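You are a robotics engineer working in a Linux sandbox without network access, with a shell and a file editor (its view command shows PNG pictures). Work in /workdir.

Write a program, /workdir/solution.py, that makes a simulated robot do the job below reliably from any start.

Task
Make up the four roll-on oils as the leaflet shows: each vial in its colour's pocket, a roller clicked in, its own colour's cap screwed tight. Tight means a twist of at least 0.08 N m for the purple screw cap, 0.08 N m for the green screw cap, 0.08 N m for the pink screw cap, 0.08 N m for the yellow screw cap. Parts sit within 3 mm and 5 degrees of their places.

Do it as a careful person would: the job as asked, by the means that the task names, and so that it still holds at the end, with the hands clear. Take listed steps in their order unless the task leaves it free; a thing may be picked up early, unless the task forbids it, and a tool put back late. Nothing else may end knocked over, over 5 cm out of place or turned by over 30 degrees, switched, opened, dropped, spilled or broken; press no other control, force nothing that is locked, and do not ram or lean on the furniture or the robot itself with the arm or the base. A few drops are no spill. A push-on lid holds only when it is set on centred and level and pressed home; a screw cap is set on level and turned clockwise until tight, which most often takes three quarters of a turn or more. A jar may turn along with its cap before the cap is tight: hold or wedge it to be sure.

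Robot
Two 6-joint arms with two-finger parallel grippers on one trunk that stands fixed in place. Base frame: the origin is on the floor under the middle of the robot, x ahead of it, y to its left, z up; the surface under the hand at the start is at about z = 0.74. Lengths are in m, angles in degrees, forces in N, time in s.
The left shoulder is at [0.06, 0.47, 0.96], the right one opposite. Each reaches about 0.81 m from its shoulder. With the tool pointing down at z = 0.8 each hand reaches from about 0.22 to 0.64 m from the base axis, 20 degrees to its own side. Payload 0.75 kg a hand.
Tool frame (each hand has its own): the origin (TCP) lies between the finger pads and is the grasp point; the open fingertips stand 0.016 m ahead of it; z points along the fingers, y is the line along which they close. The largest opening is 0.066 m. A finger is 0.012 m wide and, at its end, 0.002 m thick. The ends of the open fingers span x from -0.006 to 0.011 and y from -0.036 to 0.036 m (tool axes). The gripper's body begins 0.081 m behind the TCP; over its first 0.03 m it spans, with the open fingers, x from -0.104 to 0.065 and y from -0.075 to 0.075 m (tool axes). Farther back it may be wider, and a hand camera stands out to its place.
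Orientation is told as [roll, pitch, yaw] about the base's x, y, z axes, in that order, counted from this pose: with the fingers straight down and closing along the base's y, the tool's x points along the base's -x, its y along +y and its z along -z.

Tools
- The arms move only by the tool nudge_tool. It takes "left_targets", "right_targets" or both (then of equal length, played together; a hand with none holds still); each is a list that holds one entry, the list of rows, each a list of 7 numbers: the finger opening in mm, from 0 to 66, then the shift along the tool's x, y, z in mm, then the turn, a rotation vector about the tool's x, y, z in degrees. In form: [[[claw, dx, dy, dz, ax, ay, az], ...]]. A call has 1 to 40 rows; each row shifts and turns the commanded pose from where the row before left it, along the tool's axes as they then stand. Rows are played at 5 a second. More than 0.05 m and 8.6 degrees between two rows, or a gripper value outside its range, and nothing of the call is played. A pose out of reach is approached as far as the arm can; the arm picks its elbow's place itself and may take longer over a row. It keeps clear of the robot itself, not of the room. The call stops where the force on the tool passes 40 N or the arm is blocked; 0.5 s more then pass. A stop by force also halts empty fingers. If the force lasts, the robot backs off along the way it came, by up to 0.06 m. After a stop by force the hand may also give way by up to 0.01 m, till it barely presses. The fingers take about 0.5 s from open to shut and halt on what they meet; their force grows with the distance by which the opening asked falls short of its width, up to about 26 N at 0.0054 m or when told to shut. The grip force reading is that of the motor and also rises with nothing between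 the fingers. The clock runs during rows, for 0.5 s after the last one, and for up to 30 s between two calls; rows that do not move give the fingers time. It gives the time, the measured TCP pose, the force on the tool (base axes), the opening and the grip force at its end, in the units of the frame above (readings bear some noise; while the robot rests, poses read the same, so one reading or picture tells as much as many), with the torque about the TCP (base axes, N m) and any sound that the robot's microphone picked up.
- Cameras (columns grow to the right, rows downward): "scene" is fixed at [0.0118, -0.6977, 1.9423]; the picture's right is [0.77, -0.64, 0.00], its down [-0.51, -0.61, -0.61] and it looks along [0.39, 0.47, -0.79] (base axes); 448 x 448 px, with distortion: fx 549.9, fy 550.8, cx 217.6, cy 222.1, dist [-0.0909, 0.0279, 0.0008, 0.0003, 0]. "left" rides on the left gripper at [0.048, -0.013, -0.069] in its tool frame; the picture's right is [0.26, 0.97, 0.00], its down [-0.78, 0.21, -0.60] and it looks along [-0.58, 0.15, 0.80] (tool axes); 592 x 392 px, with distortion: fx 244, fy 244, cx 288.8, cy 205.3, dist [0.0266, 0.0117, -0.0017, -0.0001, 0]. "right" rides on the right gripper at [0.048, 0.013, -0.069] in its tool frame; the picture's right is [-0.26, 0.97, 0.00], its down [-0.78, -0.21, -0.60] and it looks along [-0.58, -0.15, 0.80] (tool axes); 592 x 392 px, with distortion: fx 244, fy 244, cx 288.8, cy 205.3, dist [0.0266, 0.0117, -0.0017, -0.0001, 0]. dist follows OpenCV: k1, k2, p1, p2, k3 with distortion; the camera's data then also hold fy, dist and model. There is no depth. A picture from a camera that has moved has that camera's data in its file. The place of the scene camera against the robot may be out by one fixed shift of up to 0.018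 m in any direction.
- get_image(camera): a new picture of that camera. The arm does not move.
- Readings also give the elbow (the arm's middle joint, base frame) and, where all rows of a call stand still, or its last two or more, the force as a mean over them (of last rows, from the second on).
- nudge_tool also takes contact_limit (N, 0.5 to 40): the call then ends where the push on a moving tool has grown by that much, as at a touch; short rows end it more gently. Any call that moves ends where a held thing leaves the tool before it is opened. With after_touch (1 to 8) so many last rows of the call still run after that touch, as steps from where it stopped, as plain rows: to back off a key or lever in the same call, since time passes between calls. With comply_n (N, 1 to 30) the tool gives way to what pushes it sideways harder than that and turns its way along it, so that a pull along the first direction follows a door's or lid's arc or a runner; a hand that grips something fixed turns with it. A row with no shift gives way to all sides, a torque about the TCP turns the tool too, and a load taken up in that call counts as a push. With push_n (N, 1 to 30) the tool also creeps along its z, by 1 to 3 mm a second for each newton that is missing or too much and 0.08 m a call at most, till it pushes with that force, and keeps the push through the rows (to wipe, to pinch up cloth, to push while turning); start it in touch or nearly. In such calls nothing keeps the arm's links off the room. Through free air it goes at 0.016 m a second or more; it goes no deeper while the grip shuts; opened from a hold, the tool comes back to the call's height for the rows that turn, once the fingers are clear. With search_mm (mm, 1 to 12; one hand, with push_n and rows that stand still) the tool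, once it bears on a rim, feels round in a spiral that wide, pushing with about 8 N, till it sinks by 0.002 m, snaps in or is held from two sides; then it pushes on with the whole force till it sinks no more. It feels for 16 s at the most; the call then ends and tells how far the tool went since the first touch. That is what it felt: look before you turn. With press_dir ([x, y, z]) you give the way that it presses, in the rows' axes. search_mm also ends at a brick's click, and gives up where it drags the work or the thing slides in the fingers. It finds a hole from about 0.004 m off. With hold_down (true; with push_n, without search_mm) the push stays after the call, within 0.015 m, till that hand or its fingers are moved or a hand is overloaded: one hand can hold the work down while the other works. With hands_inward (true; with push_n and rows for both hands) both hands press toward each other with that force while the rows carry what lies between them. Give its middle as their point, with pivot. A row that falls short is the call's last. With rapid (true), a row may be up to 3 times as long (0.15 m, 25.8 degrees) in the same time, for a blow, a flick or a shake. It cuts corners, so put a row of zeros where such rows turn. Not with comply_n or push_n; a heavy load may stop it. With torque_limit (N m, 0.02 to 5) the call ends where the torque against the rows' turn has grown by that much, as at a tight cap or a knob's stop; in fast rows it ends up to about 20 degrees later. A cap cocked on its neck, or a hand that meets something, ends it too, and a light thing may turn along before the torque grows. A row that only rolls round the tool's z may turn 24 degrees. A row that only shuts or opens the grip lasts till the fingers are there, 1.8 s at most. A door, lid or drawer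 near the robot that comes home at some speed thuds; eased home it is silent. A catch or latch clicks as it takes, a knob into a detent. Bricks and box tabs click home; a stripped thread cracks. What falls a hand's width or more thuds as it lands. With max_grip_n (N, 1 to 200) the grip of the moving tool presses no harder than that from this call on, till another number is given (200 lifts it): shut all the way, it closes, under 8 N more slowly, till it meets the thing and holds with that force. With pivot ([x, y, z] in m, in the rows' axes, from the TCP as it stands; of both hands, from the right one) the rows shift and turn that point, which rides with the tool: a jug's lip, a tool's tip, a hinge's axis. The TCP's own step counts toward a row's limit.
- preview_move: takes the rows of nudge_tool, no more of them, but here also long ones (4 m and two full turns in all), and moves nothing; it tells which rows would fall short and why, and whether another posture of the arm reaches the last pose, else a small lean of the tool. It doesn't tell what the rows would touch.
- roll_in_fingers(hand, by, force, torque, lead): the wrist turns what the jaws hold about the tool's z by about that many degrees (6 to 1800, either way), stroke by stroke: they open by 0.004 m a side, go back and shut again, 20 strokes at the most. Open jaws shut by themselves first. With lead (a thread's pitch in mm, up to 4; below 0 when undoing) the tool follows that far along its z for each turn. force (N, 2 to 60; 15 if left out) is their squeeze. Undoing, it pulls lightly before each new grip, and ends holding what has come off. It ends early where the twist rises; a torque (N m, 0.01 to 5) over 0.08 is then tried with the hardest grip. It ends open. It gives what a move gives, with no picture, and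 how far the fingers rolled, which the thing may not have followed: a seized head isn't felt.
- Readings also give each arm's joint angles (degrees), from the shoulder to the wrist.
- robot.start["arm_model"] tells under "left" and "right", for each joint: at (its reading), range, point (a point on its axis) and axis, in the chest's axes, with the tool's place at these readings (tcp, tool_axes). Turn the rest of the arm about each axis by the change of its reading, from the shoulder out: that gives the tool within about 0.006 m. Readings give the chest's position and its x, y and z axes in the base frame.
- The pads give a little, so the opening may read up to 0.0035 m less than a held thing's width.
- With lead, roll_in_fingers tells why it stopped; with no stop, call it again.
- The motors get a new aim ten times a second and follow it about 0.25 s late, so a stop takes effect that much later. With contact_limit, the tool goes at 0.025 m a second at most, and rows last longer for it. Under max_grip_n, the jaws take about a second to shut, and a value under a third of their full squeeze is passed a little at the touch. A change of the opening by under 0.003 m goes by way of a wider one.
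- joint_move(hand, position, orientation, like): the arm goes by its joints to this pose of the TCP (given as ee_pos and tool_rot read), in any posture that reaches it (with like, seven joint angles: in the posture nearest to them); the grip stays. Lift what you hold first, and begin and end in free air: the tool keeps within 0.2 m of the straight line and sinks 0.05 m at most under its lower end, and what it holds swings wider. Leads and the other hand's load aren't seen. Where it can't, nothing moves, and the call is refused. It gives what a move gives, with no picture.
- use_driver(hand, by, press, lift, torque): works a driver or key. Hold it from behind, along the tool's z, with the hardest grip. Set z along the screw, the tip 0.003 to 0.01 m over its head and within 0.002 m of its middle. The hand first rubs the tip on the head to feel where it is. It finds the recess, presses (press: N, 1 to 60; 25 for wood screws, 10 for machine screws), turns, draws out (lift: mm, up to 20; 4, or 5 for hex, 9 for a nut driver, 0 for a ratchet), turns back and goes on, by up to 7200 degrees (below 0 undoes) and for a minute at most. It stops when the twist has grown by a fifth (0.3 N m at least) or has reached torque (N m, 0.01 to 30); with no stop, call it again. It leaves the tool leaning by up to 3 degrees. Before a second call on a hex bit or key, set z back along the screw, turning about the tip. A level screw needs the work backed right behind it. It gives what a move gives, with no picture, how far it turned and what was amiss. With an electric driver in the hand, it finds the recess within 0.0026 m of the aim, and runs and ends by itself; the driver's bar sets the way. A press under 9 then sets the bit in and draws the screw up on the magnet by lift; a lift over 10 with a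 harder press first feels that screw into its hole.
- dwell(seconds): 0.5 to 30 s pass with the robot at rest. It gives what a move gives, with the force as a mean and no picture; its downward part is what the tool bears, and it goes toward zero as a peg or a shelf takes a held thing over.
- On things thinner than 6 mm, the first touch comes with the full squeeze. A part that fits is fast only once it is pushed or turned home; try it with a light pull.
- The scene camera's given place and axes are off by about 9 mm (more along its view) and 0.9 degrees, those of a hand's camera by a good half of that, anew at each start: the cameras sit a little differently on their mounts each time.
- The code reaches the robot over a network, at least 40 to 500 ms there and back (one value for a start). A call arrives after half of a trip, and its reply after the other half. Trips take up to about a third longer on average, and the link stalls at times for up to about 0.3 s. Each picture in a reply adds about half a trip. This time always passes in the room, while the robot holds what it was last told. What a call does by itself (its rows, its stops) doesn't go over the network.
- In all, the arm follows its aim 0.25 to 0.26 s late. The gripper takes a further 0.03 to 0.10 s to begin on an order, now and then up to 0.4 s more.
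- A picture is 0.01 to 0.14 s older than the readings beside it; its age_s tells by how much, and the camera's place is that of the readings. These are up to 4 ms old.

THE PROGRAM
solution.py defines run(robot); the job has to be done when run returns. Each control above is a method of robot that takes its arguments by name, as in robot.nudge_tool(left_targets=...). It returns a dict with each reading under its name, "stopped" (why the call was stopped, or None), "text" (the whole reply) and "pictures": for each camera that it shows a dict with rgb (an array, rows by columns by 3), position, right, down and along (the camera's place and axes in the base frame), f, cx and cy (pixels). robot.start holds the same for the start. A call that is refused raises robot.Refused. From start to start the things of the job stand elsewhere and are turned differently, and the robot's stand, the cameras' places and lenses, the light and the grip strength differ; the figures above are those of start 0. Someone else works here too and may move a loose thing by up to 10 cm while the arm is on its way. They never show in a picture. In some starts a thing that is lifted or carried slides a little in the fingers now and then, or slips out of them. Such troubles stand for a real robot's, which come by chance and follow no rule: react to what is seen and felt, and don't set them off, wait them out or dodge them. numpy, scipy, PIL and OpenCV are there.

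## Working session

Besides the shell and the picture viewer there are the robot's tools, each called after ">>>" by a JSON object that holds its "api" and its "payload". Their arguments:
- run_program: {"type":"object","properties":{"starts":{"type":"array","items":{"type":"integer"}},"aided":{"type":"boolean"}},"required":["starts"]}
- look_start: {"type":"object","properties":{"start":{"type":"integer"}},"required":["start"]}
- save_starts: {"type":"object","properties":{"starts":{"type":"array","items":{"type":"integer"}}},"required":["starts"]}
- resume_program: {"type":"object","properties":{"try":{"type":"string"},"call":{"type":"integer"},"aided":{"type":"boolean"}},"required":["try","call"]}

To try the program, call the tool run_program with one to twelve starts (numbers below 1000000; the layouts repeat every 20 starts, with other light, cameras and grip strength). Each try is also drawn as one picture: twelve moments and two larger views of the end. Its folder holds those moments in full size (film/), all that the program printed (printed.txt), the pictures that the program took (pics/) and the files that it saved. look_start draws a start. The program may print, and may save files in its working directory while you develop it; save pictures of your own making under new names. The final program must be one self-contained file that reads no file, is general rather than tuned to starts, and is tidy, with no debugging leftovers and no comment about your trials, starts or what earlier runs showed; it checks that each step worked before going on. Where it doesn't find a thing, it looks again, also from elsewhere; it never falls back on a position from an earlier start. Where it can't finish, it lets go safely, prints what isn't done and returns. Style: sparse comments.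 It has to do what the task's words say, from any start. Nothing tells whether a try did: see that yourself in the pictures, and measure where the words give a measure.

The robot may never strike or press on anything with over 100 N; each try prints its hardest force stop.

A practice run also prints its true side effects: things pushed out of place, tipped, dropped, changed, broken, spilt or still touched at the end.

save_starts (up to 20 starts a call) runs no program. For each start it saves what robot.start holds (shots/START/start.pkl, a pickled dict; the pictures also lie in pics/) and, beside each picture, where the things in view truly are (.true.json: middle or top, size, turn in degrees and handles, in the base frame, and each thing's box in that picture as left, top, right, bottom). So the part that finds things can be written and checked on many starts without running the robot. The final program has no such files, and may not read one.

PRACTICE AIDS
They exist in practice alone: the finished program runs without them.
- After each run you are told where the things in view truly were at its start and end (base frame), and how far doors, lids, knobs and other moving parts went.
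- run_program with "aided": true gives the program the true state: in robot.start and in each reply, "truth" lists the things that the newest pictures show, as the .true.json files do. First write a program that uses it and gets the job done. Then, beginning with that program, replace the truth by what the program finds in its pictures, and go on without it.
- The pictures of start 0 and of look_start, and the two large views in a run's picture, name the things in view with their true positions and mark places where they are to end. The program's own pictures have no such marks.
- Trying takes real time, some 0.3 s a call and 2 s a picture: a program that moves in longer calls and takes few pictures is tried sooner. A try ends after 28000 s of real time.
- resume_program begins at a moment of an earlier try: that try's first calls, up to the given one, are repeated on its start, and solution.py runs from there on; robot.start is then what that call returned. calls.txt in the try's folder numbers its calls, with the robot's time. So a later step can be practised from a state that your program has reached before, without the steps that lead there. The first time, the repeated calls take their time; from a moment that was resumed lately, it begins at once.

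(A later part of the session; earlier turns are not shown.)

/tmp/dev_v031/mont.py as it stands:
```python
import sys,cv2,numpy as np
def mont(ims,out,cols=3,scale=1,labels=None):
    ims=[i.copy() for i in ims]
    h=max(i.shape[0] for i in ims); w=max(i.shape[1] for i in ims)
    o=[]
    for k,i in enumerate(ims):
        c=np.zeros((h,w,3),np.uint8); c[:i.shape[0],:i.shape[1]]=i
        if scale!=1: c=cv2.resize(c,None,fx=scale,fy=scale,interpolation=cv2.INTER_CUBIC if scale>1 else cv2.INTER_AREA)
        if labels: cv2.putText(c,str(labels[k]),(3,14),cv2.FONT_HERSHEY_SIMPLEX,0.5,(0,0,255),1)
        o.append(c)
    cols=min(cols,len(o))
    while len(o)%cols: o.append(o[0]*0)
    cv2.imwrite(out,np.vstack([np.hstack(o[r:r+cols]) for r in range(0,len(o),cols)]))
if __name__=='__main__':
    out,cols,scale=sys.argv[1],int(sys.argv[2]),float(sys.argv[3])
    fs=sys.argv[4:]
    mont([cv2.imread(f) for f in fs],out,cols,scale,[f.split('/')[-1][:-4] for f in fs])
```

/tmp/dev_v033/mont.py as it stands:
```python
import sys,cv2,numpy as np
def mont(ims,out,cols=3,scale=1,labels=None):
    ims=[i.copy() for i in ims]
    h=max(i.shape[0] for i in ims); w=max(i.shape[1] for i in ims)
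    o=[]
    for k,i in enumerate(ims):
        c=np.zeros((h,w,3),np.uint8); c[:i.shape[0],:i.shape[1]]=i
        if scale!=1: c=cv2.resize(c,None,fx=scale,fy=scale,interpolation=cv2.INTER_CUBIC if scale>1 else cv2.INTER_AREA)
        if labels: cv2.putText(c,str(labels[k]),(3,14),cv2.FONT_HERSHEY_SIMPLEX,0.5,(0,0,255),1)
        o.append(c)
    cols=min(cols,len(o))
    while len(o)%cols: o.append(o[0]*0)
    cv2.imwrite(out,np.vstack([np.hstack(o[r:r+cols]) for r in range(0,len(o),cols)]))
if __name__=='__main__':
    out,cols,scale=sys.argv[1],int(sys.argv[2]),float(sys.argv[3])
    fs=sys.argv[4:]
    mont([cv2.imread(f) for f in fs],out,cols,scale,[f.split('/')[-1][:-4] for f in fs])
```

```bash
cd /workdir; cat dev/p4_arm.py dev/tail.py dev/build.py
```

```text
# ---------------------------------------------------------------- arms

JOINTS = [0, 1, 3, 4, 5, 6]
OPEN = 66 * MM
WRIST_LENGTH, WRIST_REACH = 0.2, 0.595
SAFE_HEIGHT = 0.895


class Chain:
    """Kinematics of one arm in the frame of its readings."""

    def __init__(self, start, side):
        model, chest = start["arm_model"][side], np.array(start["chest position"])
        self.at = np.radians(model["at"])[JOINTS]
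        self.limits = np.radians(model["range"])[JOINTS]
        self.points = np.array(model["point"])[JOINTS] + chest
        self.axes = unit(np.array(model["axis"])[JOINTS])
        u, _, v = np.linalg.svd(np.array(model["tool_axes"]).T)
        self.tool = pose(model["tcp"] + chest, u @ v)
        self.shoulder = self.points[1]

    def forward(self, joints):
        R, t, axes, points = np.eye(3), np.zeros(3), [], []
        for axis, point, angle in zip(self.axes, self.points, joints - self.at):
            axes.append(R @ axis)
            points.append(R @ point + t)
            turn = rot(axis * angle)
            R, t = R @ turn, t + R @ (point - turn @ point)
        T = pose(t, R) @ self.tool
        return T, np.vstack([np.cross(axes, T[:3, 3] - points).T, np.transpose(axes)])

    def solve(self, T, joints):
        for _ in range(50):
            now, J = self.forward(joints)
            miss = gap(now, T)
            if np.abs(miss).max() < 2e-6:
                return joints
            step = np.linalg.solve(J.T @ J + 1e-7 * np.eye(6), J.T @ miss)
            joints = joints + step * min(1, 0.3 / np.abs(step).max())
        return None


class Arm:
    """One arm with its hand camera. Its poses are true ones, as far as the pictures have calibrated it."""
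    STIFFNESS = np.array([160, 205, 340, 65, 180, 30])

    def __init__(self, robot, side):
        self.robot, self.side = robot, side
        self.chain = Chain(robot.start, side)
        self.offsets, self.doubt = np.zeros(6), np.diag(np.radians([1.0, 0.8, 1.0, 2.5, 2.5, 2.5]) ** 2)
        self.calibrated_at = self.chain.at
        self.bias = np.zeros(6)
        self.white = np.ones(3, np.float32)
        self.grip, self.command, self.sounds = OPEN, None, ""
        self.read(robot.start)
        self.given_mount = inv(self.chain.forward(self.joints)[0]) @ camera_pose(robot.start["pictures"][side])
        self.mount = self.given_mount

    def read(self, reply):
        self.reply = reply
        R = Rotation.from_euler("xyz", self.reading("tool_rot"), degrees=True).as_matrix() @ DOWN
        coarse = np.radians(self.reading("joint angles"))[JOINTS]
        fine = self.chain.solve(pose(self.reading("ee_pos"), R), coarse)
        self.joints = coarse if fine is None else fine
        self.opening = float(self.reading("opening"))
        self.sounds += str(reply.get("heard") or "")
        return reply

    def call(self, control, **arguments):
        try:
            return self.read(getattr(self.robot, control)(**arguments))
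        except self.robot.Refused as refusal:
            raise Trouble(f"the {self.side} arm refused a move: {refusal}") from None

    def reading(self, name):
        return np.array(self.reply[f"{self.side}_{name}"])

    def true_pose(self, joints):
        return self.chain.forward(joints + self.offsets)[0]

    @property
    def pose(self):
        return self.true_pose(self.joints)

    def joints_for(self, T, near):
        joints = self.chain.solve(T, near + self.offsets)
        if joints is None or np.abs(joints - self.offsets - near).max() > 1:
            raise Trouble(f"the {self.side} arm cannot reach {np.round(T[:3, 3], 3)}")
        return joints - self.offsets

    def spare_reach(self, T):
        return WRIST_REACH - np.linalg.norm(apply(T, -Z * WRIST_LENGTH) - self.chain.shoulder)

    def reaching(self, p, yaw, tilt, point):
        """The hand's pose with this point of the tool at p, tipped further if that is far away."""
        for tilt in np.arange(tilt, 46 * DEG, 3 * DEG):
            T = hand_pose(p, yaw, tilt, point)
            if min(self.spare_reach(T), self.spare_reach(backed(T, 0.05))) > 0.015:
                return T
        return None

    def facing(self, p):
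        return heading(p - self.chain.shoulder)

    def drawn_in(self, T, distance):
        return shifted(T, distance * unit((self.chain.shoulder - T[:3, 3]) * [1, 1, 0]))

    def within_reach(self, T):
        for _ in range(100):
            if self.spare_reach(T) < 0.01:
                T = self.drawn_in(T, 0.004)
        return T

    def lifted(self, T):
        return self.within_reach(raised(T, max(T[2, 3], SAFE_HEIGHT)))

    def look(self):
        picture = self.robot.get_image(camera=self.side)["pictures"][self.side]
        joints = self.chain.solve(camera_pose(picture) @ inv(self.given_mount), self.joints)
        self.joints = self.joints if joints is None else joints
        return View(self, picture, self.joints, self.opening)

    def levelling(self, joints, p):
        """How the seen height and tilt of a thing at p follow the joint offsets."""
        moved = np.abs(joints - self.calibrated_at).sum()
        self.doubt = self.doubt + np.diag(np.radians([0.1, 0.1, 0.1, 0.4, 0.4, 0.4]) ** 2) * moved
        self.calibrated_at = joints
        T, J = self.chain.forward(joints + self.offsets)
        return np.vstack([J[2] + np.cross(J[3:].T, p - T[:3, 3])[:, 2], J[3], J[4]])

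    def prior(self, view, p, shift, height, tilt, yaw):
        """What is known beforehand of the seen pose of a thing that stands at p."""
        H = self.levelling(view.joints, p)
        covariance = np.linalg.inv(spread(shift, height, tilt, yaw))
        covariance[2:5, 2:5] += H @ self.doubt @ H.T
        return np.linalg.inv(covariance)

    def calibrate(self, view, fit, height, noise):
        """Updates the joint offsets from a thing that stands upright at this height. Gives its corrected pose."""
        H, before = self.levelling(view.joints, fit.pose[:3, 3]), view.tool
        miss = np.r_[height - fit.pose[2, 3], np.cross(fit.pose[:3, 2], Z)[:2]]
        R = (np.linalg.inv(fit.information + LOOSE) + np.linalg.inv(noise))[2:5, 2:5]
        gain = self.doubt @ H.T @ np.linalg.inv(H @ self.doubt @ H.T + R)
        note("   calibrate", self.side, "miss", show3(miss), "sd", show3(np.sqrt(np.diag(H @ self.doubt @ H.T))), show3(np.sqrt(np.diag(R))), "offsets", np.degrees(self.offsets + gain @ miss))
        self.offsets = self.offsets + gain @ miss
        self.doubt = self.doubt - gain @ H @ self.doubt
        return view.tool @ inv(before) @ fit.pose

    def command_for(self, joints, way=0, force=np.zeros(3)):
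        """The joints are springs with friction: the command leads them by their sag, drag and load."""
        J = self.chain.forward(joints)[1]
        lever = -J[2, 1]
        sag = np.radians([0, -2.82 * lever, -0.47, 0.03, 0.07, 0])
        drag = np.radians([0.12, 0.7 + lever, 0.43, 0.13, 0.23, 0.18])
        return joints + self.bias + sag + way * drag + J[:3].T @ force / self.STIFFNESS

    def resync(self):
        """Makes the commanded pose known: rows count from it, and no reading tells it."""
        self.bias = np.zeros(6)
        T = self.chain.forward(self.command_for(self.joints))[0]
        angles = Rotation.from_matrix(T[:3, :3] @ DOWN).as_euler("xyz", degrees=True)
        self.command = T
        self.call("joint_move", hand=self.side, position=T[:3, 3].tolist(), orientation=angles.tolist(),
                  like=self.reading("joint angles").tolist())

    def nudge(self, rows):
        stopped = self.call("nudge_tool", **{self.side + "_targets": [rows]})["stopped"]
        note("sound", self.reply.get("heard"), truths(self), level=1 if self.reply.get("heard") else 9)
        if stopped:
            note("STOPPED", self.side, stopped, truths(self))
            raise Trouble(f"the {self.side} arm was stopped: {stopped}")

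    def play(self, commands):
        """Plays one row for each of these joint commands."""
        rows = []
        for joints in commands:
            step = gap(self.command, self.chain.forward(joints)[0])
            count = int(max(np.linalg.norm(step[:3]) / 0.048, np.linalg.norm(step[3:]) / (8.3 * DEG))) + 1
            for _ in range(count):
                row = np.r_[step[:3] @ self.command[:3, :3] / MM, step[3:] @ self.command[:3, :3] / DEG] / count
                rows.append([self.grip / MM, *row.round(4).tolist()])
                self.command = stepped(self.command, step / count)
        for first in range(0, len(rows), 40):
            self.nudge(rows[first:first + 40])

    def follow(self, path, force=np.zeros(3)):
        """The commands that take the joints along a path, and the way in which each goes at its end."""
        way, commands = np.zeros(6), []
        for before, joints in zip(path, path[1:]):
            way = np.where(np.abs(joints - before) > 0.004 * DEG, np.sign(joints - before), way)
            if not commands:
                commands.append(self.command_for(before, way, force))
            commands.append(self.command_for(joints, way, force))
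        return commands + commands[-1:] * 2, way

    def path(self, stops, pace):
        """Joints along straight lines through these poses, a row apart, gently begun and ended."""
        poses = [self.pose, *stops]
        steps = [gap(a, b) for a, b in zip(poses, poses[1:])]
        ends = np.cumsum([0] + [max(np.linalg.norm(s[:3]), np.linalg.norm(s[3:]) * 0.25, 1e-9) for s in steps])
        count = int(np.ceil(1.3 * ends[-1] / pace))
        share = np.arange(1, count + 1) / count
        path = [self.joints]
        for at in (share - 0.5 * np.sin(2 * np.pi * share) / (2 * np.pi)) * ends[-1]:
            k = min(np.searchsorted(ends, at), len(steps)) - 1
            T = stepped(poses[k], steps[k] * np.interp(at, ends[k:k + 2], [0, 1]))
            path.append(self.joints_for(T, path[-1]))
        return path

    def move(self, *stops, pace=30 * MM, learn=True):
        path = self.path(stops, pace)
        commands, way = self.follow(path)
        self.play(commands + [self.command_for(path[-1])])
        miss = path[-1] - self.joints
        note("move", self.side, "miss", show(gap(stops[-1], self.pose)), np.degrees(miss), way, np.degrees(self.bias), level=2)
        if learn:
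            if np.linalg.norm(gap(stops[-1], self.pose)[:3]) > 0.014:
                raise Trouble(f"the {self.side} arm has not got to where it was sent")
            self.bias = np.clip(self.bias + 0.3 * miss * min(1, 0.5 * DEG / np.abs(miss).max()), -DEG, DEG)

    def travel(self, *stops, pace=30 * MM):
        """Goes over everything on the table to these poses."""
        self.move(self.lifted(self.pose), self.lifted(stops[0]), *stops, pace=pace)

    def settle(self, T, pace=5 * MM, within=0.8 * MM):
        """Moves in free air until the hand is as near to this pose as asked."""
        def error():
            miss = gap(self.pose, T)
            return max(np.linalg.norm(miss[:2]), abs(miss[2]) / 2, np.linalg.norm(miss[3:]) * 0.06)

        for attempt in range(7):
            if error() < within * max(1, attempt / 2.5):
                return
            self.move(T, pace=pace)
        if error() > 4 * MM:
            raise Trouble(f"the {self.side} arm does not settle")

    def haul(self, stops):
        """Moves against a level drag, which it learns from how far it falls short."""
        force = 8 * unit((stops[-1] - self.pose)[:3, 3] * [1, 1, 0])
        for T in stops:
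            path = self.path([T], 12 * MM)
            self.play(self.follow(path, force)[0])
            J = self.chain.forward(self.joints)[1][:2]
            force[:2] += 0.7 * np.linalg.solve(J @ (J / self.STIFFNESS).T, gap(self.pose, T)[:2])
            force *= min(1, 18 / np.linalg.norm(force))
            note("haul", show(gap(T, self.pose)), force, self.reading("contact_force"))
        self.resync()

    def press(self, force, depth=0.0, rows=5):
        """Presses straight down from where the hand is. What gives way is followed for this depth."""
        joints = self.joints_for(shifted(self.pose, -Z * depth), self.joints)
        start = self.chain.solve(self.command, self.joints)
        end = self.command_for(joints, force=-Z * force)
        self.play([*np.linspace(start, end, rows + 1)[1:], end, end, end])

    def relax(self):
        self.play([self.command_for(self.joints)] * 2)

    def set_grip(self, opening, rows=4):
        self.grip = opening
        self.nudge([[opening / MM] + [0] * 6] * rows)

    def twist(self, angle):
        """Turns the hand along a cap's thread and gives the torque against it."""
        feed = PITCH * angle / (2 * np.pi)
        self.nudge([[self.grip / MM, 0, 0, feed / MM / 2, 0, 0, angle / DEG / 2]] * 2)
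        self.command = self.command @ pose(Z * feed, rot(Z * angle))
        return -self.reading("torque") @ self.pose[:3, 2]


# ---- debugging tail
import pickle, traceback, os, time as _time
np.set_printoptions(precision=2, suppress=True, linewidth=200)
class Stream(list):
    def __init__(s, name, text=False): s.name, s.text, s.live = name, text, False
    def append(s, x):
        list.append(s, x if not s.live or s.text else x[0])
        if s.live:
            with open(s.name, 'ab') as f: f.write((x + '\n').encode() if s.text else pickle.dumps(x))
REC, NOTES, MARKS = Stream('rec.pk'), Stream('notes.txt', True), Stream('marks.pk')
def show(g): return np.r_[g[:3] / MM, g[3:] / DEG].round(2)
def show3(g): return np.r_[g[:1] / MM, g[1:] / DEG].round(2)
def note(*a, level=1):
    if level > 5: return
    NOTES.append('%s%4d %s' % ('.' if level > 1 else ' ', BASE + len(REC), ' '.join(('%.4g' % x) if isinstance(x, float) else str(x) for x in a)))
def mark(view, title, items, mask):
    o = np.clip(view.image[:, :, ::-1], 0, 255).astype(np.uint8).copy()
    if mask is not None: o[(mask > 0) & (cv2.erode(mask, np.ones((3, 3))) == 0)] = (255, 255, 0)
    o = cv2.resize(o, None, fx=2, fy=2, interpolation=cv2.INTER_CUBIC)
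    for sh, T in items:
        for q in view.project(apply(T, sh.edges(apply(inv(T), view.camera[:3, 3]))[:, :3])):
            if abs(q).max() < 2000: cv2.circle(o, tuple(((q + .5) * 2 - .5).round().astype(int).tolist()), 1, (255, 0, 0), -1)
    MARKS.append(('m%04d_%d_%s.jpg' % (len(REC), len(MARKS), title.replace(' ', '_')), cv2.imencode('.jpg', o, [cv2.IMWRITE_JPEG_QUALITY, 80])[1].tobytes()))
def truths(arm, near=0.045):
    p = apply(arm.pose, Z * 0.02)
    return ' '.join('%s%s/%d/%d' % (t['name'][:8], [int(round(c * 1000)) for c in t['centre']], t['yaw'], t['tilt']) for t in arm.reply.get('truth', []) if np.linalg.norm((t['centre'] - p)[:2]) < near * 0.5 and 'board' not in t['name'] and 'block' not in t['name'])
STATES = {}
DOWN4 = pose(R=DOWN)
BASE = 0
def checkpoint(job, name):
    import copy
    arm = lambda a: {k: (dict(v.__dict__) if k == 'chain' else {x: y for x, y in v.items() if x != 'pictures'} if k == 'reply' else v) for k, v in a.__dict__.items() if k != 'robot'}
    STATES[name] = copy.deepcopy((BASE + len(REC), {k: v for k, v in job.__dict__.items() if k not in ('robot', 'left', 'right', 'working')} | {'working': job.working and job.working.side}, arm(job.left), arm(job.right)))
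    if REC.live: pickle.dump(STATES, open('states.pkl', 'wb'))
    return name, BASE + len(REC)
def restore(robot):
    global BASE
    import base64
    BASE, j, l, r = pickle.loads(base64.b64decode(STATE))
    job = Job.__new__(Job); job.__dict__.update(j); job.robot = robot
    for side, d in (('left', l), ('right', r)):
        a = Arm.__new__(Arm); a.__dict__.update(d); a.robot = robot
        a.chain = Chain.__new__(Chain); a.chain.__dict__.update(d['chain']); setattr(job, side, a)
    job.working = job.working and getattr(job, job.working)
    return job
class Recorder:
    def __init__(s, robot): s._r = robot; s.start = robot.start; s.Refused = robot.Refused
    def __getattr__(s, name):
        f = getattr(s._r, name)
        def call(**kw):
            r = f(**kw); REC.append((name, kw, r)); return r
        return call
_run = run
def run(robot):
    t0 = _time.time()
    REC.live = NOTES.live = MARKS.live = True
    open('rec.pk', 'wb').write(pickle.dumps(robot.start))
    try:
        (globals().get('experiment') or _run)(Recorder(robot))
    except Exception:
        note(traceback.format_exc()); print(traceback.format_exc()[-200:])
    finally:
import sys,glob,re
src=''.join(open(f).read() for f in sorted(glob.glob('/workdir/dev/p[1-9]_*.py')))
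if 'final' in sys.argv:
    src=''.join(l for l in src.splitlines(True) if not re.match(r'\s*(note|mark)\(',l))
else:
    src+=open('/workdir/dev/tail.py').read()
    for a in sys.argv[1:]:
        if ':' in a:
            import pickle,base64
            run,name=a.split(':'); st=pickle.load(open(f'/workdir/runs/{run}/states.pkl','rb'))[name]
            src+='\nSTATE = %r\n'%base64.b64encode(pickle.dumps(st)); print('resume at call',st[0])
        else: src+=open(a).read()
compile(src,'solution.py','exec')
open('/workdir/solution.py','w').write(src); print(len(src.splitlines()),'lines')
```

```bash
cd /workdir; for r in runs/033_*; do echo $r; grep -c RETRY $r/notes.txt; grep -e TROUBLE -e RETRY -e SLID -e MOVED $r/notes.txt | cut -c1-170; tail -1 $r/notes.txt; done
```

```text
runs/033_start43
0
   67   held 40 108 SLID 81 105 [ 0.08  0.23  6.35 -0.83 -3.82 -0.98] 0.0229 mint oil[339, -47, 857]/-149/3
  198 TROUBLE put_roller the roller is no longer where it was roller b[608, -414, 764]/-90/0
  219   held 29 51 SLID 37 55 [ 0.05  0.04 -1.01  0.59  2.74 -0.06] 0.0142 mint oil[355, -79, 788]/-151/0 roller b[359, -78, 872]/-50/1
  244   held 24 49 SLID 35 51 [-0.25 -0.36  2.84 -0.38  0.   -0.08] 0.0133 roller b[608, -414, 784]/-90/0
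  246   held 20 51 SLID 32 53 [ 1.35  0.39 -3.27 -0.48  4.99  0.07] 0.0133 rose oil[308, -106, 788]/-150/0 roller b[311, -105, 875]/-42/1
  277   held 31 49 SLID 41 54 [-0.59 -0.03  1.21 -0.42  3.62  0.09] 0.0139 lemon oi[261, -132, 788]/-150/0 roller b[261, -133, 848]/-48/0
  632 cpu 101.4 wall 1813 pictures 137 MB 103
runs/033_start45
0
  218   held 37 50 SLID 48 55 [ 1.39 -0.11 -0.98 -1.32 -1.32  0.1 ] 0.0133 roller b[617, -365, 784]/-89/1
  220   held 35 53 SLID 43 53 [-0.48 -0.28  0.59 -0.62  3.02 -0.06] 0.0133 rose oil[315, -97, 788]/-143/0 roller b[320, -90, 870]/-45/1
  268 TROUBLE put_roller the block does not stay in one place rose oil[316, -97, 788]/-143/0 roller b[305, -117, 905]/-49/3 roller b[316, -97, 827]/-45/0
  295   held 33 52 SLID 44 52 [ 0.75  0.16 -1.17 -2.89 -1.06  0.46] 0.0132 roller b[618, -315, 784]/-89/3
  313 TROUBLE put_roller the block does not stay in one place roller b[329, -143, 906]/-54/3
  334 TROUBLE put_roller the roller is no longer where it was roller b[625, -313, 773]/-89/0
  371 TROUBLE put_roller the block does not stay in one place rose oil[316, -97, 788]/-143/0 roller b[315, -112, 915]/-49/2 roller b[316, -97, 827]/-45/0
  411 TROUBLE put_roller the roller does not sit in the fingers as it should lemon oi[272, -130, 788]/-143/0 roller b[273, -131, 879]/-46/0
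  456 TROUBLE put_roller the block does not stay in one place rose oil[316, -97, 788]/-143/0 roller b[299, -104, 915]/-46/2 roller b[316, -97, 827]/-45/0
  482 TROUBLE put_roller the roller does not sit in the fingers as it should roller b[629, -315, 794]/-87/1
  512 TROUBLE put_roller the roller does not sit in the fingers as it should roller b[628, -315, 792]/-87/1
  533 TROUBLE put_roller the roller is no longer where it was roller b[629, -314, 773]/-87/0
  558 TROUBLE put_roller the roller does not sit in the fingers as it should roller b[630, -315, 793]/-87/1
  592 TROUBLE put_roller the roller does not sit in the fingers as it should lemon oi[272, -130, 788]/-143/0 roller b[272, -132, 879]/-44/1
  620 TROUBLE put_roller the roller does not sit in the fingers as it should lemon oi[272, -130, 788]/-143/0 roller b[269, -135, 856]/-43/1
  630 cpu 212.1 wall 2200 pictures 189 MB 117
runs/033_start48
0
  182 TROUBLE put_roller the roller is no longer where it was roller b[604, -416, 764]/-83/0
  229   held 30 49 SLID 37 48 [ 0.04  0.03 -1.12  0.21  3.15 -0.05] 0.0139 mint oil[364, -79, 788]/-154/0 roller b[366, -77, 871]/-37/1
  245 TROUBLE put_roller the roller is no longer where it was roller b[593, -317, 764]/-83/0
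  285 TROUBLE put_roller the roller is no longer where it was roller b[593, -317, 764]/-83/0
  306   held 29 44 SLID 36 45 [-0.29 -0.5   2.09  0.31  3.04  0.  ] 0.0126 lemon oi[267, -126, 788]/-153/0 roller b[272, -123, 870]/-68/1
  683 cpu 127.1 wall 2031 pictures 143 MB 104
runs/033_start52
0
  189 TROUBLE put_roller the roller is no longer where it was roller b[622, -416, 764]/-91/0
  255 TROUBLE put_roller the roller is no longer where it was roller b[624, -316, 764]/-91/0
  271 TROUBLE put_roller the roller is no longer where it was roller b[624, -316, 764]/-91/0
  285 TROUBLE put_roller the roller is no longer where it was roller b[624, -315, 764]/-91/0
  301 TROUBLE put_roller the roller is no longer where it was roller b[624, -315, 764]/-91/0
  317 TROUBLE put_roller the roller is no longer where it was roller b[624, -315, 764]/-91/0
  331 TROUBLE put_roller the roller is no longer where it was roller b[624, -315, 764]/-91/0
  345 TROUBLE put_roller the roller is no longer where it was roller b[624, -315, 764]/-91/0
  359 TROUBLE put_roller the roller is no longer where it was roller b[625, -315, 764]/-91/0
  379   held 33 52 SLID 41 51 [ 1.53  0.21 -2.59 -0.33 -1.77  0.02] 0.0135 roller b[625, -316, 783]/-91/0
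  396 TROUBLE put_cap the cap is no longer where it was 
  761 cpu 101.4 wall 2006 pictures 168 MB 103
runs/033_start56
0
  237 TROUBLE put_roller the roller is no longer where it was 
  302 TROUBLE put_cap the cap is no longer where it was pink scr[538, -464, 763]/-90/0
  682 cpu 86.13 wall 1909 pictures 138 MB 102
runs/033_start58
0
  630 cpu 77.21 wall 1802 pictures 131 MB 102
```

```bash
cd /workdir; awk '$1>=236 && $1<=335' runs/033_start45/notes.txt | grep -v -e calibrate -e '^\.' -e haul | cut -c1-210
```

```text
  236    part roller [ 618.95 -319.25  762.  ] 61 66 [-2.82 -0.04 -1.15  0.51  0.   -0.  ]
  236   near 0.04967 [-3.27 -0.1   0.    0.    0.    0.  ]
  238    part roller [ 615.68 -319.34  762.  ] 64 69 [ 0.13  0.07 -0.54 -0.11 -0.46  0.01]
  238   near 0.02483 [-0.09  0.07  0.    0.    0.    0.  ]
  243    part roller [ 615.59 -319.28  762.81] 58 74 [ 1.04  0.21 -1.74  0.2  -0.83  0.03]
  243   near 0 [0.72 0.19 0.81 0.   0.   0.  ]
  243 colour yellow [0. 0. 0. 0.] roller b[616, -315, 764]/-90/0
  244 grip 0.0133 33.2 [ 6.39  0.   15.11 -0.1  10.54  0.27] roller b[617, -315, 765]/-90/0
  246   held 46 52  [ 0.63 -0.01  0.34 -0.46 -0.29  0.06] 0.0133 roller b[617, -315, 783]/-90/0
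  248   held 44 53  [ 0.11 -0.03 -0.48 -0.94  1.07  0.12] 0.0132 lemon oi[272, -130, 788]/-143/0 roller b[275, -125, 870]/-47/1
  248   block 36 163 238 [ 0.52 -1.1  -0.77 -0.21  0.48  0.04]
  248   block 60 39 269 [  7.25   9.28 -16.63  -3.59   1.63  -1.72]
  248   block 60 158 234 [ 1.44  7.71 -0.78 -0.15  0.51  4.74]
  248   block 60 30 300 [ 15.63   3.58  -5.74  -1.83   0.07 -18.71]
  248   block 60 49 237 [-0.13  0.94 -3.61 -0.25  1.72  0.91]
  248   seated yellow 82 102 [ 0.07  0.15 -0.25  0.03 -0.07  0.33]
  248 over 0.045 [ 2.08  5.05 -0.12 -0.34  0.99  0.58] lemon oi[272, -130, 788]/-143/0 roller b[275, -125, 870]/-47/1
  250   held 44 57  [ 0.05 -0.18  0.32 -0.86 -0.03  0.06] 0.0132 lemon oi[272, -130, 788]/-143/0 roller b[273, -129, 846]/-48/1
  250   block 36 127 254 [-0.23 -0.07  0.84  0.12 -0.29  0.05]
  250   block 60 49 278 [15.52 -0.92 -2.88 -0.51  1.52 -8.37]
  250   block 60 38 300 [-1.4  -4.85 -3.98 -1.64  0.61 -3.36]
  252   block 36 184 264 [ 0.46  0.56 -0.09  0.12 -0.1   0.08]
  252   block 60 56 404 [ 0.43  0.62 -0.49 -0.63 -1.21  1.16]
  252   block 60 51 250 [-14.86  -0.46  -4.72  -3.09   1.04   8.67]
  252   block 60 33 332 [-1.34 -1.37 -2.25 -0.57  0.05 -0.09]
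  252   block 60 39 304 [-1.62 -3.33  1.73 -0.31 -0.92 -1.65]
  252   block 60 59 303 [ 5.55 -0.   -2.91 -0.32  1.13 16.54]
  254   held 35 50  [-0.14  0.13  0.56  0.61 -0.71 -0.  ] 0.0123 lemon oi[272, -130, 788]/-143/0 roller b[273, -129, 869]/-47/3
  254   block 36 158 257 [-0.2  -0.63  0.3  -0.23  0.02 -0.12]
  254   block 60 38 234 [ 0.68  9.52  0.31 -0.17 -0.13  0.48]
  254   block 60 48 249 [15.7   1.3  -1.74 -0.1  -0.62 -5.63]
  254   block 60 147 248 [-1.14 11.08  0.44 -0.23 -0.04  7.32]
  254   block 60 44 282 [ 12.46   2.92  -4.1   -1.32   0.77 -12.32]
  254   block 60 37 286 [-1.03  0.93 -1.33  0.27  0.25  0.67]
  254   seated yellow 68 94 [ 0.02  0.09 -0.14  0.05  0.    0.02]
  254 over 0.045 [-0.16  1.11 -1.49  0.44 -0.86 -0.39] lemon oi[272, -130, 788]/-143/0 roller b[273, -129, 869]/-47/3
  256   held 37 51  [ 0.02 -0.05  0.26  0.43  0.03 -0.08] 0.0123 lemon oi[272, -130, 788]/-143/0 roller b[272, -129, 847]/-47/2
  256   block 36 112 240 [ 0.04  0.32  0.34  0.35 -0.11  0.06]
  256   block 60 35 273 [16.95  0.06 -3.18 -0.42  0.94 -8.45]
  256   block 60 32 280 [ 3.88 -1.04 -1.62  0.14  0.45 -1.72]
  258   block 36 176 270 [ 0.06  0.96  0.02  0.   -0.03  0.25]
  258   block 60 55 398 [ 0.94  0.32 -0.55 -0.77 -0.59 -0.77]
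  258   block 60 46 282 [ 6.6   2.57 -2.96  0.69 -0.49  5.31]
  258   block 60 48 246 [-3.07  6.56 -2.51 -0.89 -0.36  5.94]
  258   block 60 53 336 [-5.43  6.97 -2.9  -1.04 -0.48 -3.07]
  258   block 60 62 351 [5.17 3.79 0.16 0.04 0.29 6.71]
  260   held 41 51  [-0.2  -0.04  0.11  0.29 -0.26 -0.02] 0.0123 lemon oi[272, -130, 788]/-143/0 roller b[275, -126, 871]/-47/2
  260   block 36 149 244 [ 0.08 -0.95 -0.39 -0.01  0.14 -0.26]
  260   block 60 32 262 [ 0.03 -0.68 -0.12 -0.07 -0.17  1.15]
  260   block 60 30 199 [ 1.66 -1.11 -0.84 -0.13 -0.29 -2.22]
  260   block 60 27 263 [ 1.98  2.54 -2.05 -0.84  0.76 -7.3 ]
  260   block 60 142 232 [ 1.07  7.08 -0.42 -0.05  0.14  3.78]
  260   block 60 41 286 [10.75  2.03 -2.02 -1.06  0.57 -2.43]
  260   seated yellow 82 103 [ 0.03  0.18 -0.11  0.18 -0.03  0.13]
  260 over 0.045 [ 1.99  4.45 -0.    0.12 -0.59 -0.17] lemon oi[272, -130, 788]/-143/0 roller b[275, -126, 871]/-47/2
  262   held 41 51  [ 0.03  0.01  0.15 -0.12  0.09  0.  ] 0.0123 lemon oi[272, -130, 788]/-143/0 roller b[272, -130, 846]/-47/2
  262   block 36 125 247 [-0.19 -0.36  0.67  0.13 -0.25  0.05]
  262   block 60 47 269 [20.93 -0.27 -8.07  0.05  0.77 -9.96]
  262   block 60 44 299 [-3.18 -6.56 -3.83 -0.39  0.55 -4.39]
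  264   block 36 183 258 [-0.09  0.96  0.28  0.1  -0.14  0.16]
  264   block 60 50 395 [ 0.09  0.72  0.86  0.65 -0.44  0.9 ]
  264   block 60 41 344 [-1.53 -6.37 -2.09 -0.9  -0.09 -0.71]
  264   block 60 51 269 [ 4.26  1.59 -2.16 -1.79 -0.91 -5.42]
  264   block 60 64 358 [ 3.62  2.31 -0.29 -0.23  0.85  9.49]
  264   block 60 41 268 [ 5.5  11.31 -0.56 -0.46 -0.5  -6.63]
  266   held 39 51  [-0.19 -0.05  0.06  0.25 -0.17 -0.02] 0.0123 lemon oi[272, -130, 788]/-143/0 roller b[273, -127, 869]/-46/2
  266   block 36 118 238 [ 0.22 -1.16 -0.07  0.1   0.03 -0.16]
  266   block 60 127 245 [ 6.12 -2.62 -0.15  0.08  0.04 -2.85]
  266   block 60 38 285 [ 14.39   9.11   1.07  -0.2   -0.05 -10.57]
  266   block 60 106 227 [  0.35  -1.73   0.35   1.09   1.11 -11.  ]
  266   block 60 30 248 [-2.79  2.53 -0.44 -0.09  0.   -3.78]
  266   block 60 33 190 [13.68 -7.2  -3.21 -0.31 -0.11 -4.8 ]
  268   block 36 186 262 [ 0.28 -0.09 -0.49  0.03  0.03 -0.  ]
  268   block 60 56 398 [-0.12  0.44  0.09 -0.23 -0.36  0.44]
  268   block 60 58 289 [  5.94   6.2   -3.98  -2.45  -0.56 -10.41]
  268   block 60 65 343 [ 5.7  -0.35 -1.7  -1.8   0.46 11.12]
  268   block 60 45 337 [-0.74 -2.   -2.32 -0.6  -1.06 -0.62]
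  268   block 60 48 401 [ 5.32  1.08 -5.53 -0.31  0.34  7.68]
  268 TROUBLE put_roller the block does not stay in one place rose oil[316, -97, 788]/-143/0 roller b[305, -117, 905]/-49/3 roller b[316, -97, 827]/-45/0
  276 checkpoint ('put_roller276', 276)
  279    part roller [ 620. -322.  762.] 57 66 [ 1.62  0.15 -0.92 -0.1  -0.15 -0.01]
  279 choose roller [1.9, 1.5, 1.2] 1 1
  281    part roller [ 621.62 -321.85  762.  ] 61 67 [-3.02  1.29 -0.35  0.12 -0.77  0.02]
  281   near 0.04967 [-3.17  1.28  0.    0.    0.    0.  ]
  283    part roller [ 618.45 -320.57  762.  ] 64 68 [ 0.07  0.37 -0.07 -0.25 -0.48 -0.01]
  283   near 0.02483 [0.04 0.38 0.   0.   0.   0.  ]
  292    part roller [ 618.49 -320.19  762.56] 61 74 [ 0.24  0.13 -0.6   0.18 -0.83 -0.04]
  292   near 0 [ 0.11  0.12  0.56  0.    0.   -0.  ]
  292 colour yellow [0. 0. 0. 0.] roller b[617, -315, 764]/-89/0
  293 grip 0.0132 33.0 [ 5.52 -0.   15.48  0.06 10.51  0.26] roller b[617, -315, 765]/-89/3
  295   held 33 52 SLID 44 52 [ 0.75  0.16 -1.17 -2.89 -1.06  0.46] 0.0132 roller b[618, -315, 784]/-89/3
  297   held 39 52  [-0.03 -0.16 -0.35 -0.52  0.88 -0.03] 0.0132 lemon oi[272, -130, 788]/-143/0 roller b[277, -124, 869]/-46/2
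  297   block 36 167 258 [-0.08 -0.82  0.6   0.   -0.13 -0.13]
  297   block 60 46 259 [  6.46   8.43 -15.64  -3.37   1.19  -2.25]
  297   block 60 37 180 [ 3.5  -8.41 -6.84 -3.67 -0.63 -6.68]
  297   block 60 156 251 [ 0.29  7.95  0.73  0.07 -0.05  4.4 ]
  297   block 60 34 287 [ 18.7    9.22  -6.67  -1.59   1.81 -21.68]
  297   block 60 42 299 [ 8.34  1.21 -2.5   0.51  0.84 -6.78]
  297   seated yellow 76 102 [ 0.09  0.16 -0.25  0.07 -0.07  0.04]
  297 over 0.045 [ 4.2   5.53 -1.01 -0.45  1.17  0.02] lemon oi[272, -130, 788]/-143/0 roller b[277, -124, 869]/-46/2
  299   held 41 53  [ 0.08 -0.03  0.17 -0.62  0.28  0.09] 0.0132 lemon oi[272, -130, 788]/-143/0 roller b[272, -129, 846]/-46/1
  299   block 36 126 246 [-0.16  0.04  0.72  0.32 -0.02  0.17]
  299   block 60 41 275 [ 17.83  -0.67  -2.93   0.04   1.05 -10.1 ]
  299   block 60 36 274 [-0.91  0.42  1.5   0.34  0.06  0.97]
  301   block 36 186 259 [-0.66  1.67 -0.88 -0.    0.09  0.07]
  301   block 60 55 252 [-7.14 -0.52  0.05  2.37  0.96 -2.51]
  301   block 60 56 240 [ 4.93 -9.09 -8.58 -3.5   2.42 -3.07]
  301   block 60 44 299 [  3.95   2.48  -7.22  -3.82   1.07 -13.88]
  301   block 60 166 236 [13.1   7.69 -0.98 -0.01  0.05  2.43]
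  301   block 60 36 318 [-1.31  6.9  -2.98 -0.83 -0.56 -0.44]
  303   held 38 55  [-0.08  0.07 -0.21  0.07  0.58 -0.03] 0.0138 lemon oi[272, -130, 788]/-143/0 roller b[273, -127, 869]/-46/1
  303   block 36 128 260 [ 1.01 -1.14  1.14  0.36 -0.1  -0.  ]
  303   block 60 30 196 [-2.05  2.72 -0.04  0.35  0.46  2.19]
  303   block 60 34 293 [ 20.25   7.28  -2.94  -0.87   1.13 -14.63]
  303   block 60 120 251 [-2.71  9.78  1.18  0.35 -0.13  6.36]
  303   block 60 42 290 [ 6.46 -0.21 -1.64 -0.75  0.69 -9.47]
  305   block 36 178 233 [ 1.04 -0.02  0.34 -0.01  0.09 -0.02]
  305   block 60 40 311 [ 0.39 -1.03  0.19 -0.5   0.54  0.62]
  305   block 60 73 279 [ 15.    -4.65 -12.92  -5.19  -4.02   1.24]
  305   block 60 73 374 [ 2.92 -3.15 -9.25 -3.72 -0.41  2.4 ]
  305   block 60 65 281 [  5.86  -9.23 -11.    -3.42   0.37  -4.09]
  305   block 60 50 425 [13.2   3.98 -5.52 -1.31  0.53  1.  ]
  307   held 40 55  [-0.04  0.01  0.19 -0.05  0.05  0.  ] 0.0139 lemon oi[272, -130, 788]/-143/0 roller b[274, -128, 869]/-47/1
  307   block 36 143 262 [-0.4  -1.32  0.97  0.01 -0.14 -0.05]
  307   block 60 33 194 [10.78  4.13 -5.5   0.09 -0.36 -2.49]
  307   block 60 36 245 [ 2.29  8.45 -1.67 -0.55 -0.18 -1.59]
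  307   block 60 138 252 [-0.67 10.32  1.06 -0.01 -0.11  6.14]
  307   block 60 42 299 [ 1.39 -6.19 -1.33  0.05 -0.06 -3.51]
  307   block 60 42 283 [  9.72   2.11  -3.09  -1.13   0.53 -10.91]
  309   block 36 210 261 [-1.27 -0.24  0.05  0.03  0.07 -0.03]
  311   held 37 55  [-0.01 -0.06  0.1  -0.07 -0.04  0.01] 0.0139 lemon oi[272, -130, 788]/-143/0 roller b[273, -129, 868]/-47/1
  311   block 36 118 260 [ 0.96 -0.69  1.15  0.29 -0.39 -0.03]
  311   block 60 29 193 [ 1.69 -0.05 -3.41 -0.64 -0.13 -1.34]
  311   block 60 33 273 [ 16.14   5.42  -4.31  -0.43   0.34 -12.63]
  311   block 60 110 249 [-1.55 11.41  1.26  0.37 -0.49  7.07]
  311   block 60 40 287 [12.25 11.2  -7.08 -1.41  1.3  -9.81]
  313   block 36 168 230 [ 1.24  0.13  0.37 -0.04 -0.11  0.03]
  313   block 60 94 249 [  3.25 -11.36  -2.07  -3.88   0.88 -10.22]
  313   block 60 77 397 [-1.71 -6.18 -9.69 -3.11  0.01  2.09]
  313   block 60 119 253 [16.2   2.99  0.27 -2.3  -1.87  2.54]
  313   block 60 62 280 [-1.14 -2.52 -3.8  -1.13  2.78  0.74]
  313   block 60 63 301 [-6.02  5.33 -9.7  -4.38 -0.76 -0.07]
  313 TROUBLE put_roller the block does not stay in one place roller b[329, -143, 906]/-54/3
  322 checkpoint ('put_roller322', 322)
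  325    part roller [ 630. -318.  762.] 60 64 [ 0.64 -0.71  3.87  0.28 -0.02  0.  ]
  325 choose roller [1.6, 1.5, 1.0] 1 1
  327    part roller [ 630.64 -318.71  762.  ] 53 67 [-4.88  0.48  7.73  0.39 -0.7  -0.01]
  327   near 0.04967 [-1.59  3.05  0.    0.    0.   -0.  ]
  329    part roller [ 629.04 -315.66  762.  ] 55 69 [-4.2  -3.13  9.1   0.61 -1.48 -0.  ]
  329   near 0.02483 [-0.16 -0.04  0.    0.    0.   -0.  ]
  334    part roller [ 628.89 -315.7   763.55] 47 73 [-3.58 -2.63  6.84  0.6  -0.54 -0.02]
  334    part roller [ 626.   -318.    763.55] 46 73 [-0.68 -0.35  6.86  0.58 -0.64 -0.11]
  334    part roller [ 668.   -272.    763.55] 21 75 [-1.33 -3.46  6.    0.15 -0.85  0.  ]
  334    part roller [ 626.   -296.    763.55] 8 31 [-2.65  1.48 -0.59  0.03  0.1   0.02]
  334    part roller [ 572.   -310.    763.55] 5 51 [-0.12  0.68  0.33 -0.01  0.01 -0.01]
  334    part roller [ 718.   -270.    763.55] 11 75 [-9.85 -0.43  4.92  0.14 -0.52  0.01]
  334    part roller [ 626.   -358.    763.55] 8 69 [-11.9    2.96   2.15   0.15  -0.11  -0.  ]
  334    part roller [ 588.   -346.    763.55] 4 27 [-1.12  1.61 -0.03 -0.01  0.    0.02]
  334    part roller [ 624.   -382.    763.55] 8 64 [-2.39  2.26 -0.74  0.1   0.23 -0.02]
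  334 TROUBLE put_roller the roller is no longer where it was roller b[625, -313, 773]/-89/0
```

```bash
cd /workdir; cat dev/mk.py; python3 dev/mk.py 033_start45 'm0(248|250|252|299)_.*block' 2 0.7
```

```text
import sys,pickle,cv2,numpy as np,re,glob
sys.path.insert(0,'/workdir/dev')
from mont import mont
def stream(f):
    out=[]
    try:
        with open(f,'rb') as h:
            while True: out.append(pickle.load(h))
    except Exception: return out
# mk.py run pattern cols scale [x0 y0 x1 y1]
ims=[];lab=[]
for run in sorted(glob.glob('/workdir/runs/'+sys.argv[1])):
    for n,b in stream(run+'/marks.pk'):
        if re.search(sys.argv[2],n):
            i=cv2.imdecode(np.frombuffer(b,np.uint8),1)
            if len(sys.argv)>5:
                x0,y0,x1,y1=[2*int(a) for a in sys.argv[5:9]]; i=i[y0:y1,x0:x1]
            ims.append(i); lab.append(run.split('start')[-1]+' '+n[:-4])
print(len(ims)); mont(ims[:36],'/workdir/my/a.png',int(sys.argv[3]),float(sys.argv[4]),lab)
4
```

View /workdir/my/a.png

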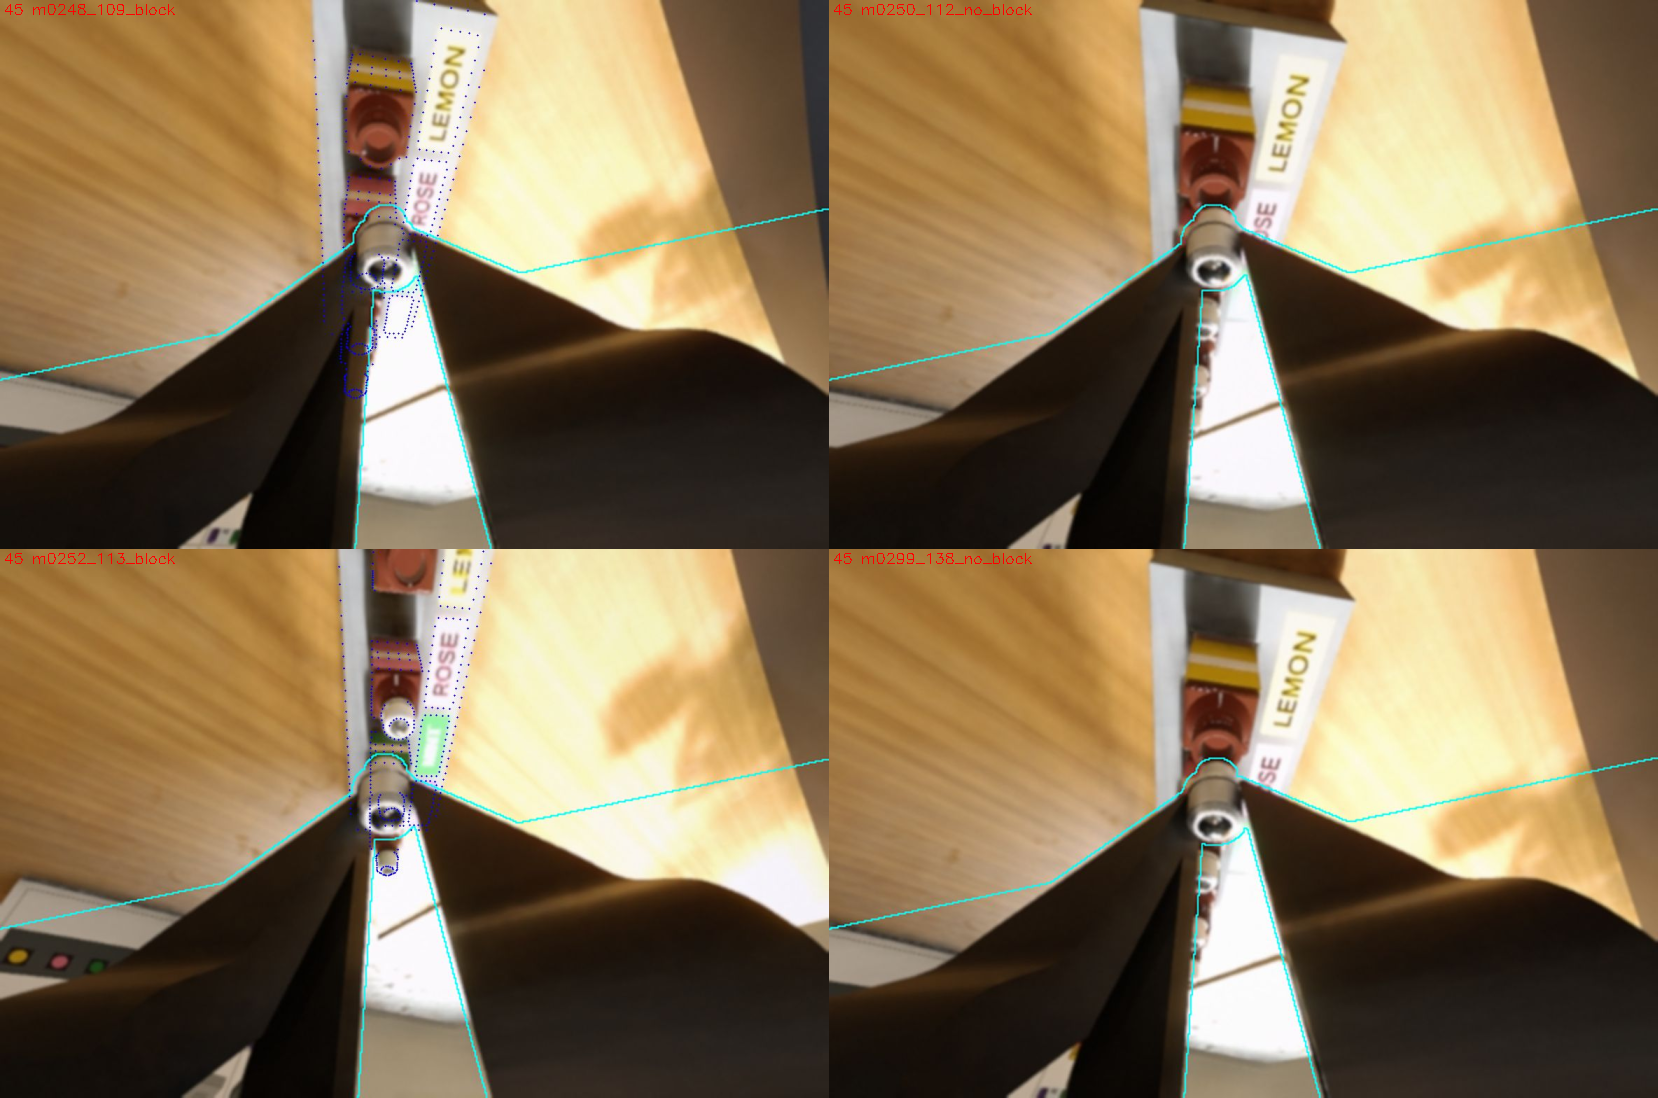

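```bash
cd /workdir; awk '($1>=176 && $1<=189) || ($1>=244 && $1<=285)' runs/033_start52/notes.txt | grep -v -e calibrate -e '^\.' -e haul -e ' block ' | cut -c1-170 | grep -v -E 'part roller .* ([0-9]|[12][0-9]) [0-9]+ \['; python3 dev/mk.py '033_start5[26]' 'm0(189|255|271|237)_.*roller' 2 0.7
```

```text
  178 checkpoint ('put_roller178', 178)
  181    part roller [ 620. -420.  762.] 60 65 [ 4.38 -0.95 -1.95  0.09  0.29 -0.01]
  181    part roller [ 624. -370.  762.] 61 63 [ 4.15  0.36 -3.74  0.08  0.4  -0.  ]
  181    part roller [ 626. -320.  762.] 62 66 [ 4.24  1.29 -2.76 -0.14  0.31  0.01]
  181 choose roller [2.0, 1.9, 1.9, 1.5, 1.5] 3 3
  183    part roller [ 624.38 -420.95  762.  ] 64 66 [-1.62  3.04 -1.09  0.22  0.02  0.02]
  183   near 0.04967 [-1.97  3.04  0.    0.    0.    0.  ]
  185    part roller [ 622.42 -417.92  762.  ] 63 68 [-0.61  0.02 -0.24  0.03 -0.32 -0.01]
  185   near 0.02483 [-0.69  0.02  0.    0.    0.    0.  ]
  189    part roller [ 621.73 -417.9   762.66] 55 74 [ 0.4   0.25 -0.27  0.09 -0.22  0.03]
  189    part roller [ 620.   -418.    762.66] 56 75 [ 1.94  0.38 -0.05  0.09 -0.4   0.02]
  189    part roller [ 624.   -366.    762.66] 30 45 [ 0.21 -1.42  0.91 -0.34  0.17  0.02]
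  189 TROUBLE put_roller the roller is no longer where it was roller b[622, -416, 764]/-91/0
  244 checkpoint ('put_roller244', 244)
  247    part roller [ 622. -318.  762.] 54 65 [ 3.58  1.6  -3.79 -0.27  0.36  0.01]
  247 choose roller [1.9, 1.4, 1.4] 1 1
  249    part roller [ 625.58 -316.4   762.  ] 63 66 [-4.52 -0.41 -1.68 -0.52 -0.13 -0.  ]
  249   near 0.04967 [-5.12 -0.45  0.    0.    0.    0.  ]
  251    part roller [ 620.46 -316.86  762.  ] 60 68 [ 1.68  0.33 -2.45  0.2   0.22 -0.01]
  251   near 0.02483 [0.71 0.19 0.   0.   0.   0.  ]
  255    part roller [ 621.16 -316.66  761.74] 54 75 [-0.34  0.12 -0.55  0.73 -0.81  0.01]
  255    part roller [ 620.   -316.    761.74] 52 75 [ 0.81 -0.54 -0.54  0.51 -0.85 -0.01]
  255 TROUBLE put_roller the roller is no longer where it was roller b[624, -316, 764]/-91/0
  258 checkpoint ('put_roller258', 258)
  261    part roller [ 622. -316.  762.] 59 64 [ 2.64 -0.43 -4.16 -0.5   0.66  0.03]
  261 choose roller [2.2, 1.2, 1.0] 1 1
  263    part roller [ 624.64 -316.43  762.  ] 61 66 [-3.82 -0.29 -1.51 -0.2   0.13 -0.  ]
  263   near 0.04967 [-4.32 -0.34  0.    0.    0.   -0.  ]
  265    part roller [ 620.32 -316.77  762.  ] 59 68 [ 1.05 -0.18 -1.34 -0.34  0.12 -0.01]
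  265   near 0.02483 [ 0.54 -0.21  0.    0.    0.   -0.  ]
  271    part roller [ 620.86 -316.99  761.75] 47 75 [ 0.55  0.21 -0.96  0.59 -1.02  0.  ]
  271    part roller [ 620.   -316.    761.75] 48 75 [ 1.34 -0.78 -0.87  0.67 -0.96 -0.06]
  271 TROUBLE put_roller the roller is no longer where it was roller b[624, -316, 764]/-91/0
  274 checkpoint ('put_roller274', 274)
  277    part roller [ 622. -316.  762.] 64 65 [ 3.69  0.72 -2.71 -0.72 -0.08  0.02]
  277 choose roller [1.6, 1.0, 1.0] 1 1
  279    part roller [ 625.69 -315.28  762.  ] 62 66 [-4.2  -1.57 -1.85 -0.18  0.03 -0.01]
  279   near 0.04967 [-4.84 -1.65  0.    0.    0.    0.  ]
  281    part roller [ 620.85 -316.93  762.  ] 60 68 [ 1.09  0.34 -2.09  0.56  0.3  -0.02]
  281   near 0.02483 [0.26 0.18 0.   0.   0.   0.  ]
  285    part roller [ 621.11 -316.75  761.99] 49 74 [ 0.68  0.46 -1.62  0.79 -0.38  0.01]
  285    part roller [ 620.   -316.    761.99] 51 74 [ 1.7  -0.3  -1.51  0.8  -0.32 -0.09]
  285 TROUBLE put_roller the roller is no longer where it was roller b[624, -315, 764]/-91/0
5
```

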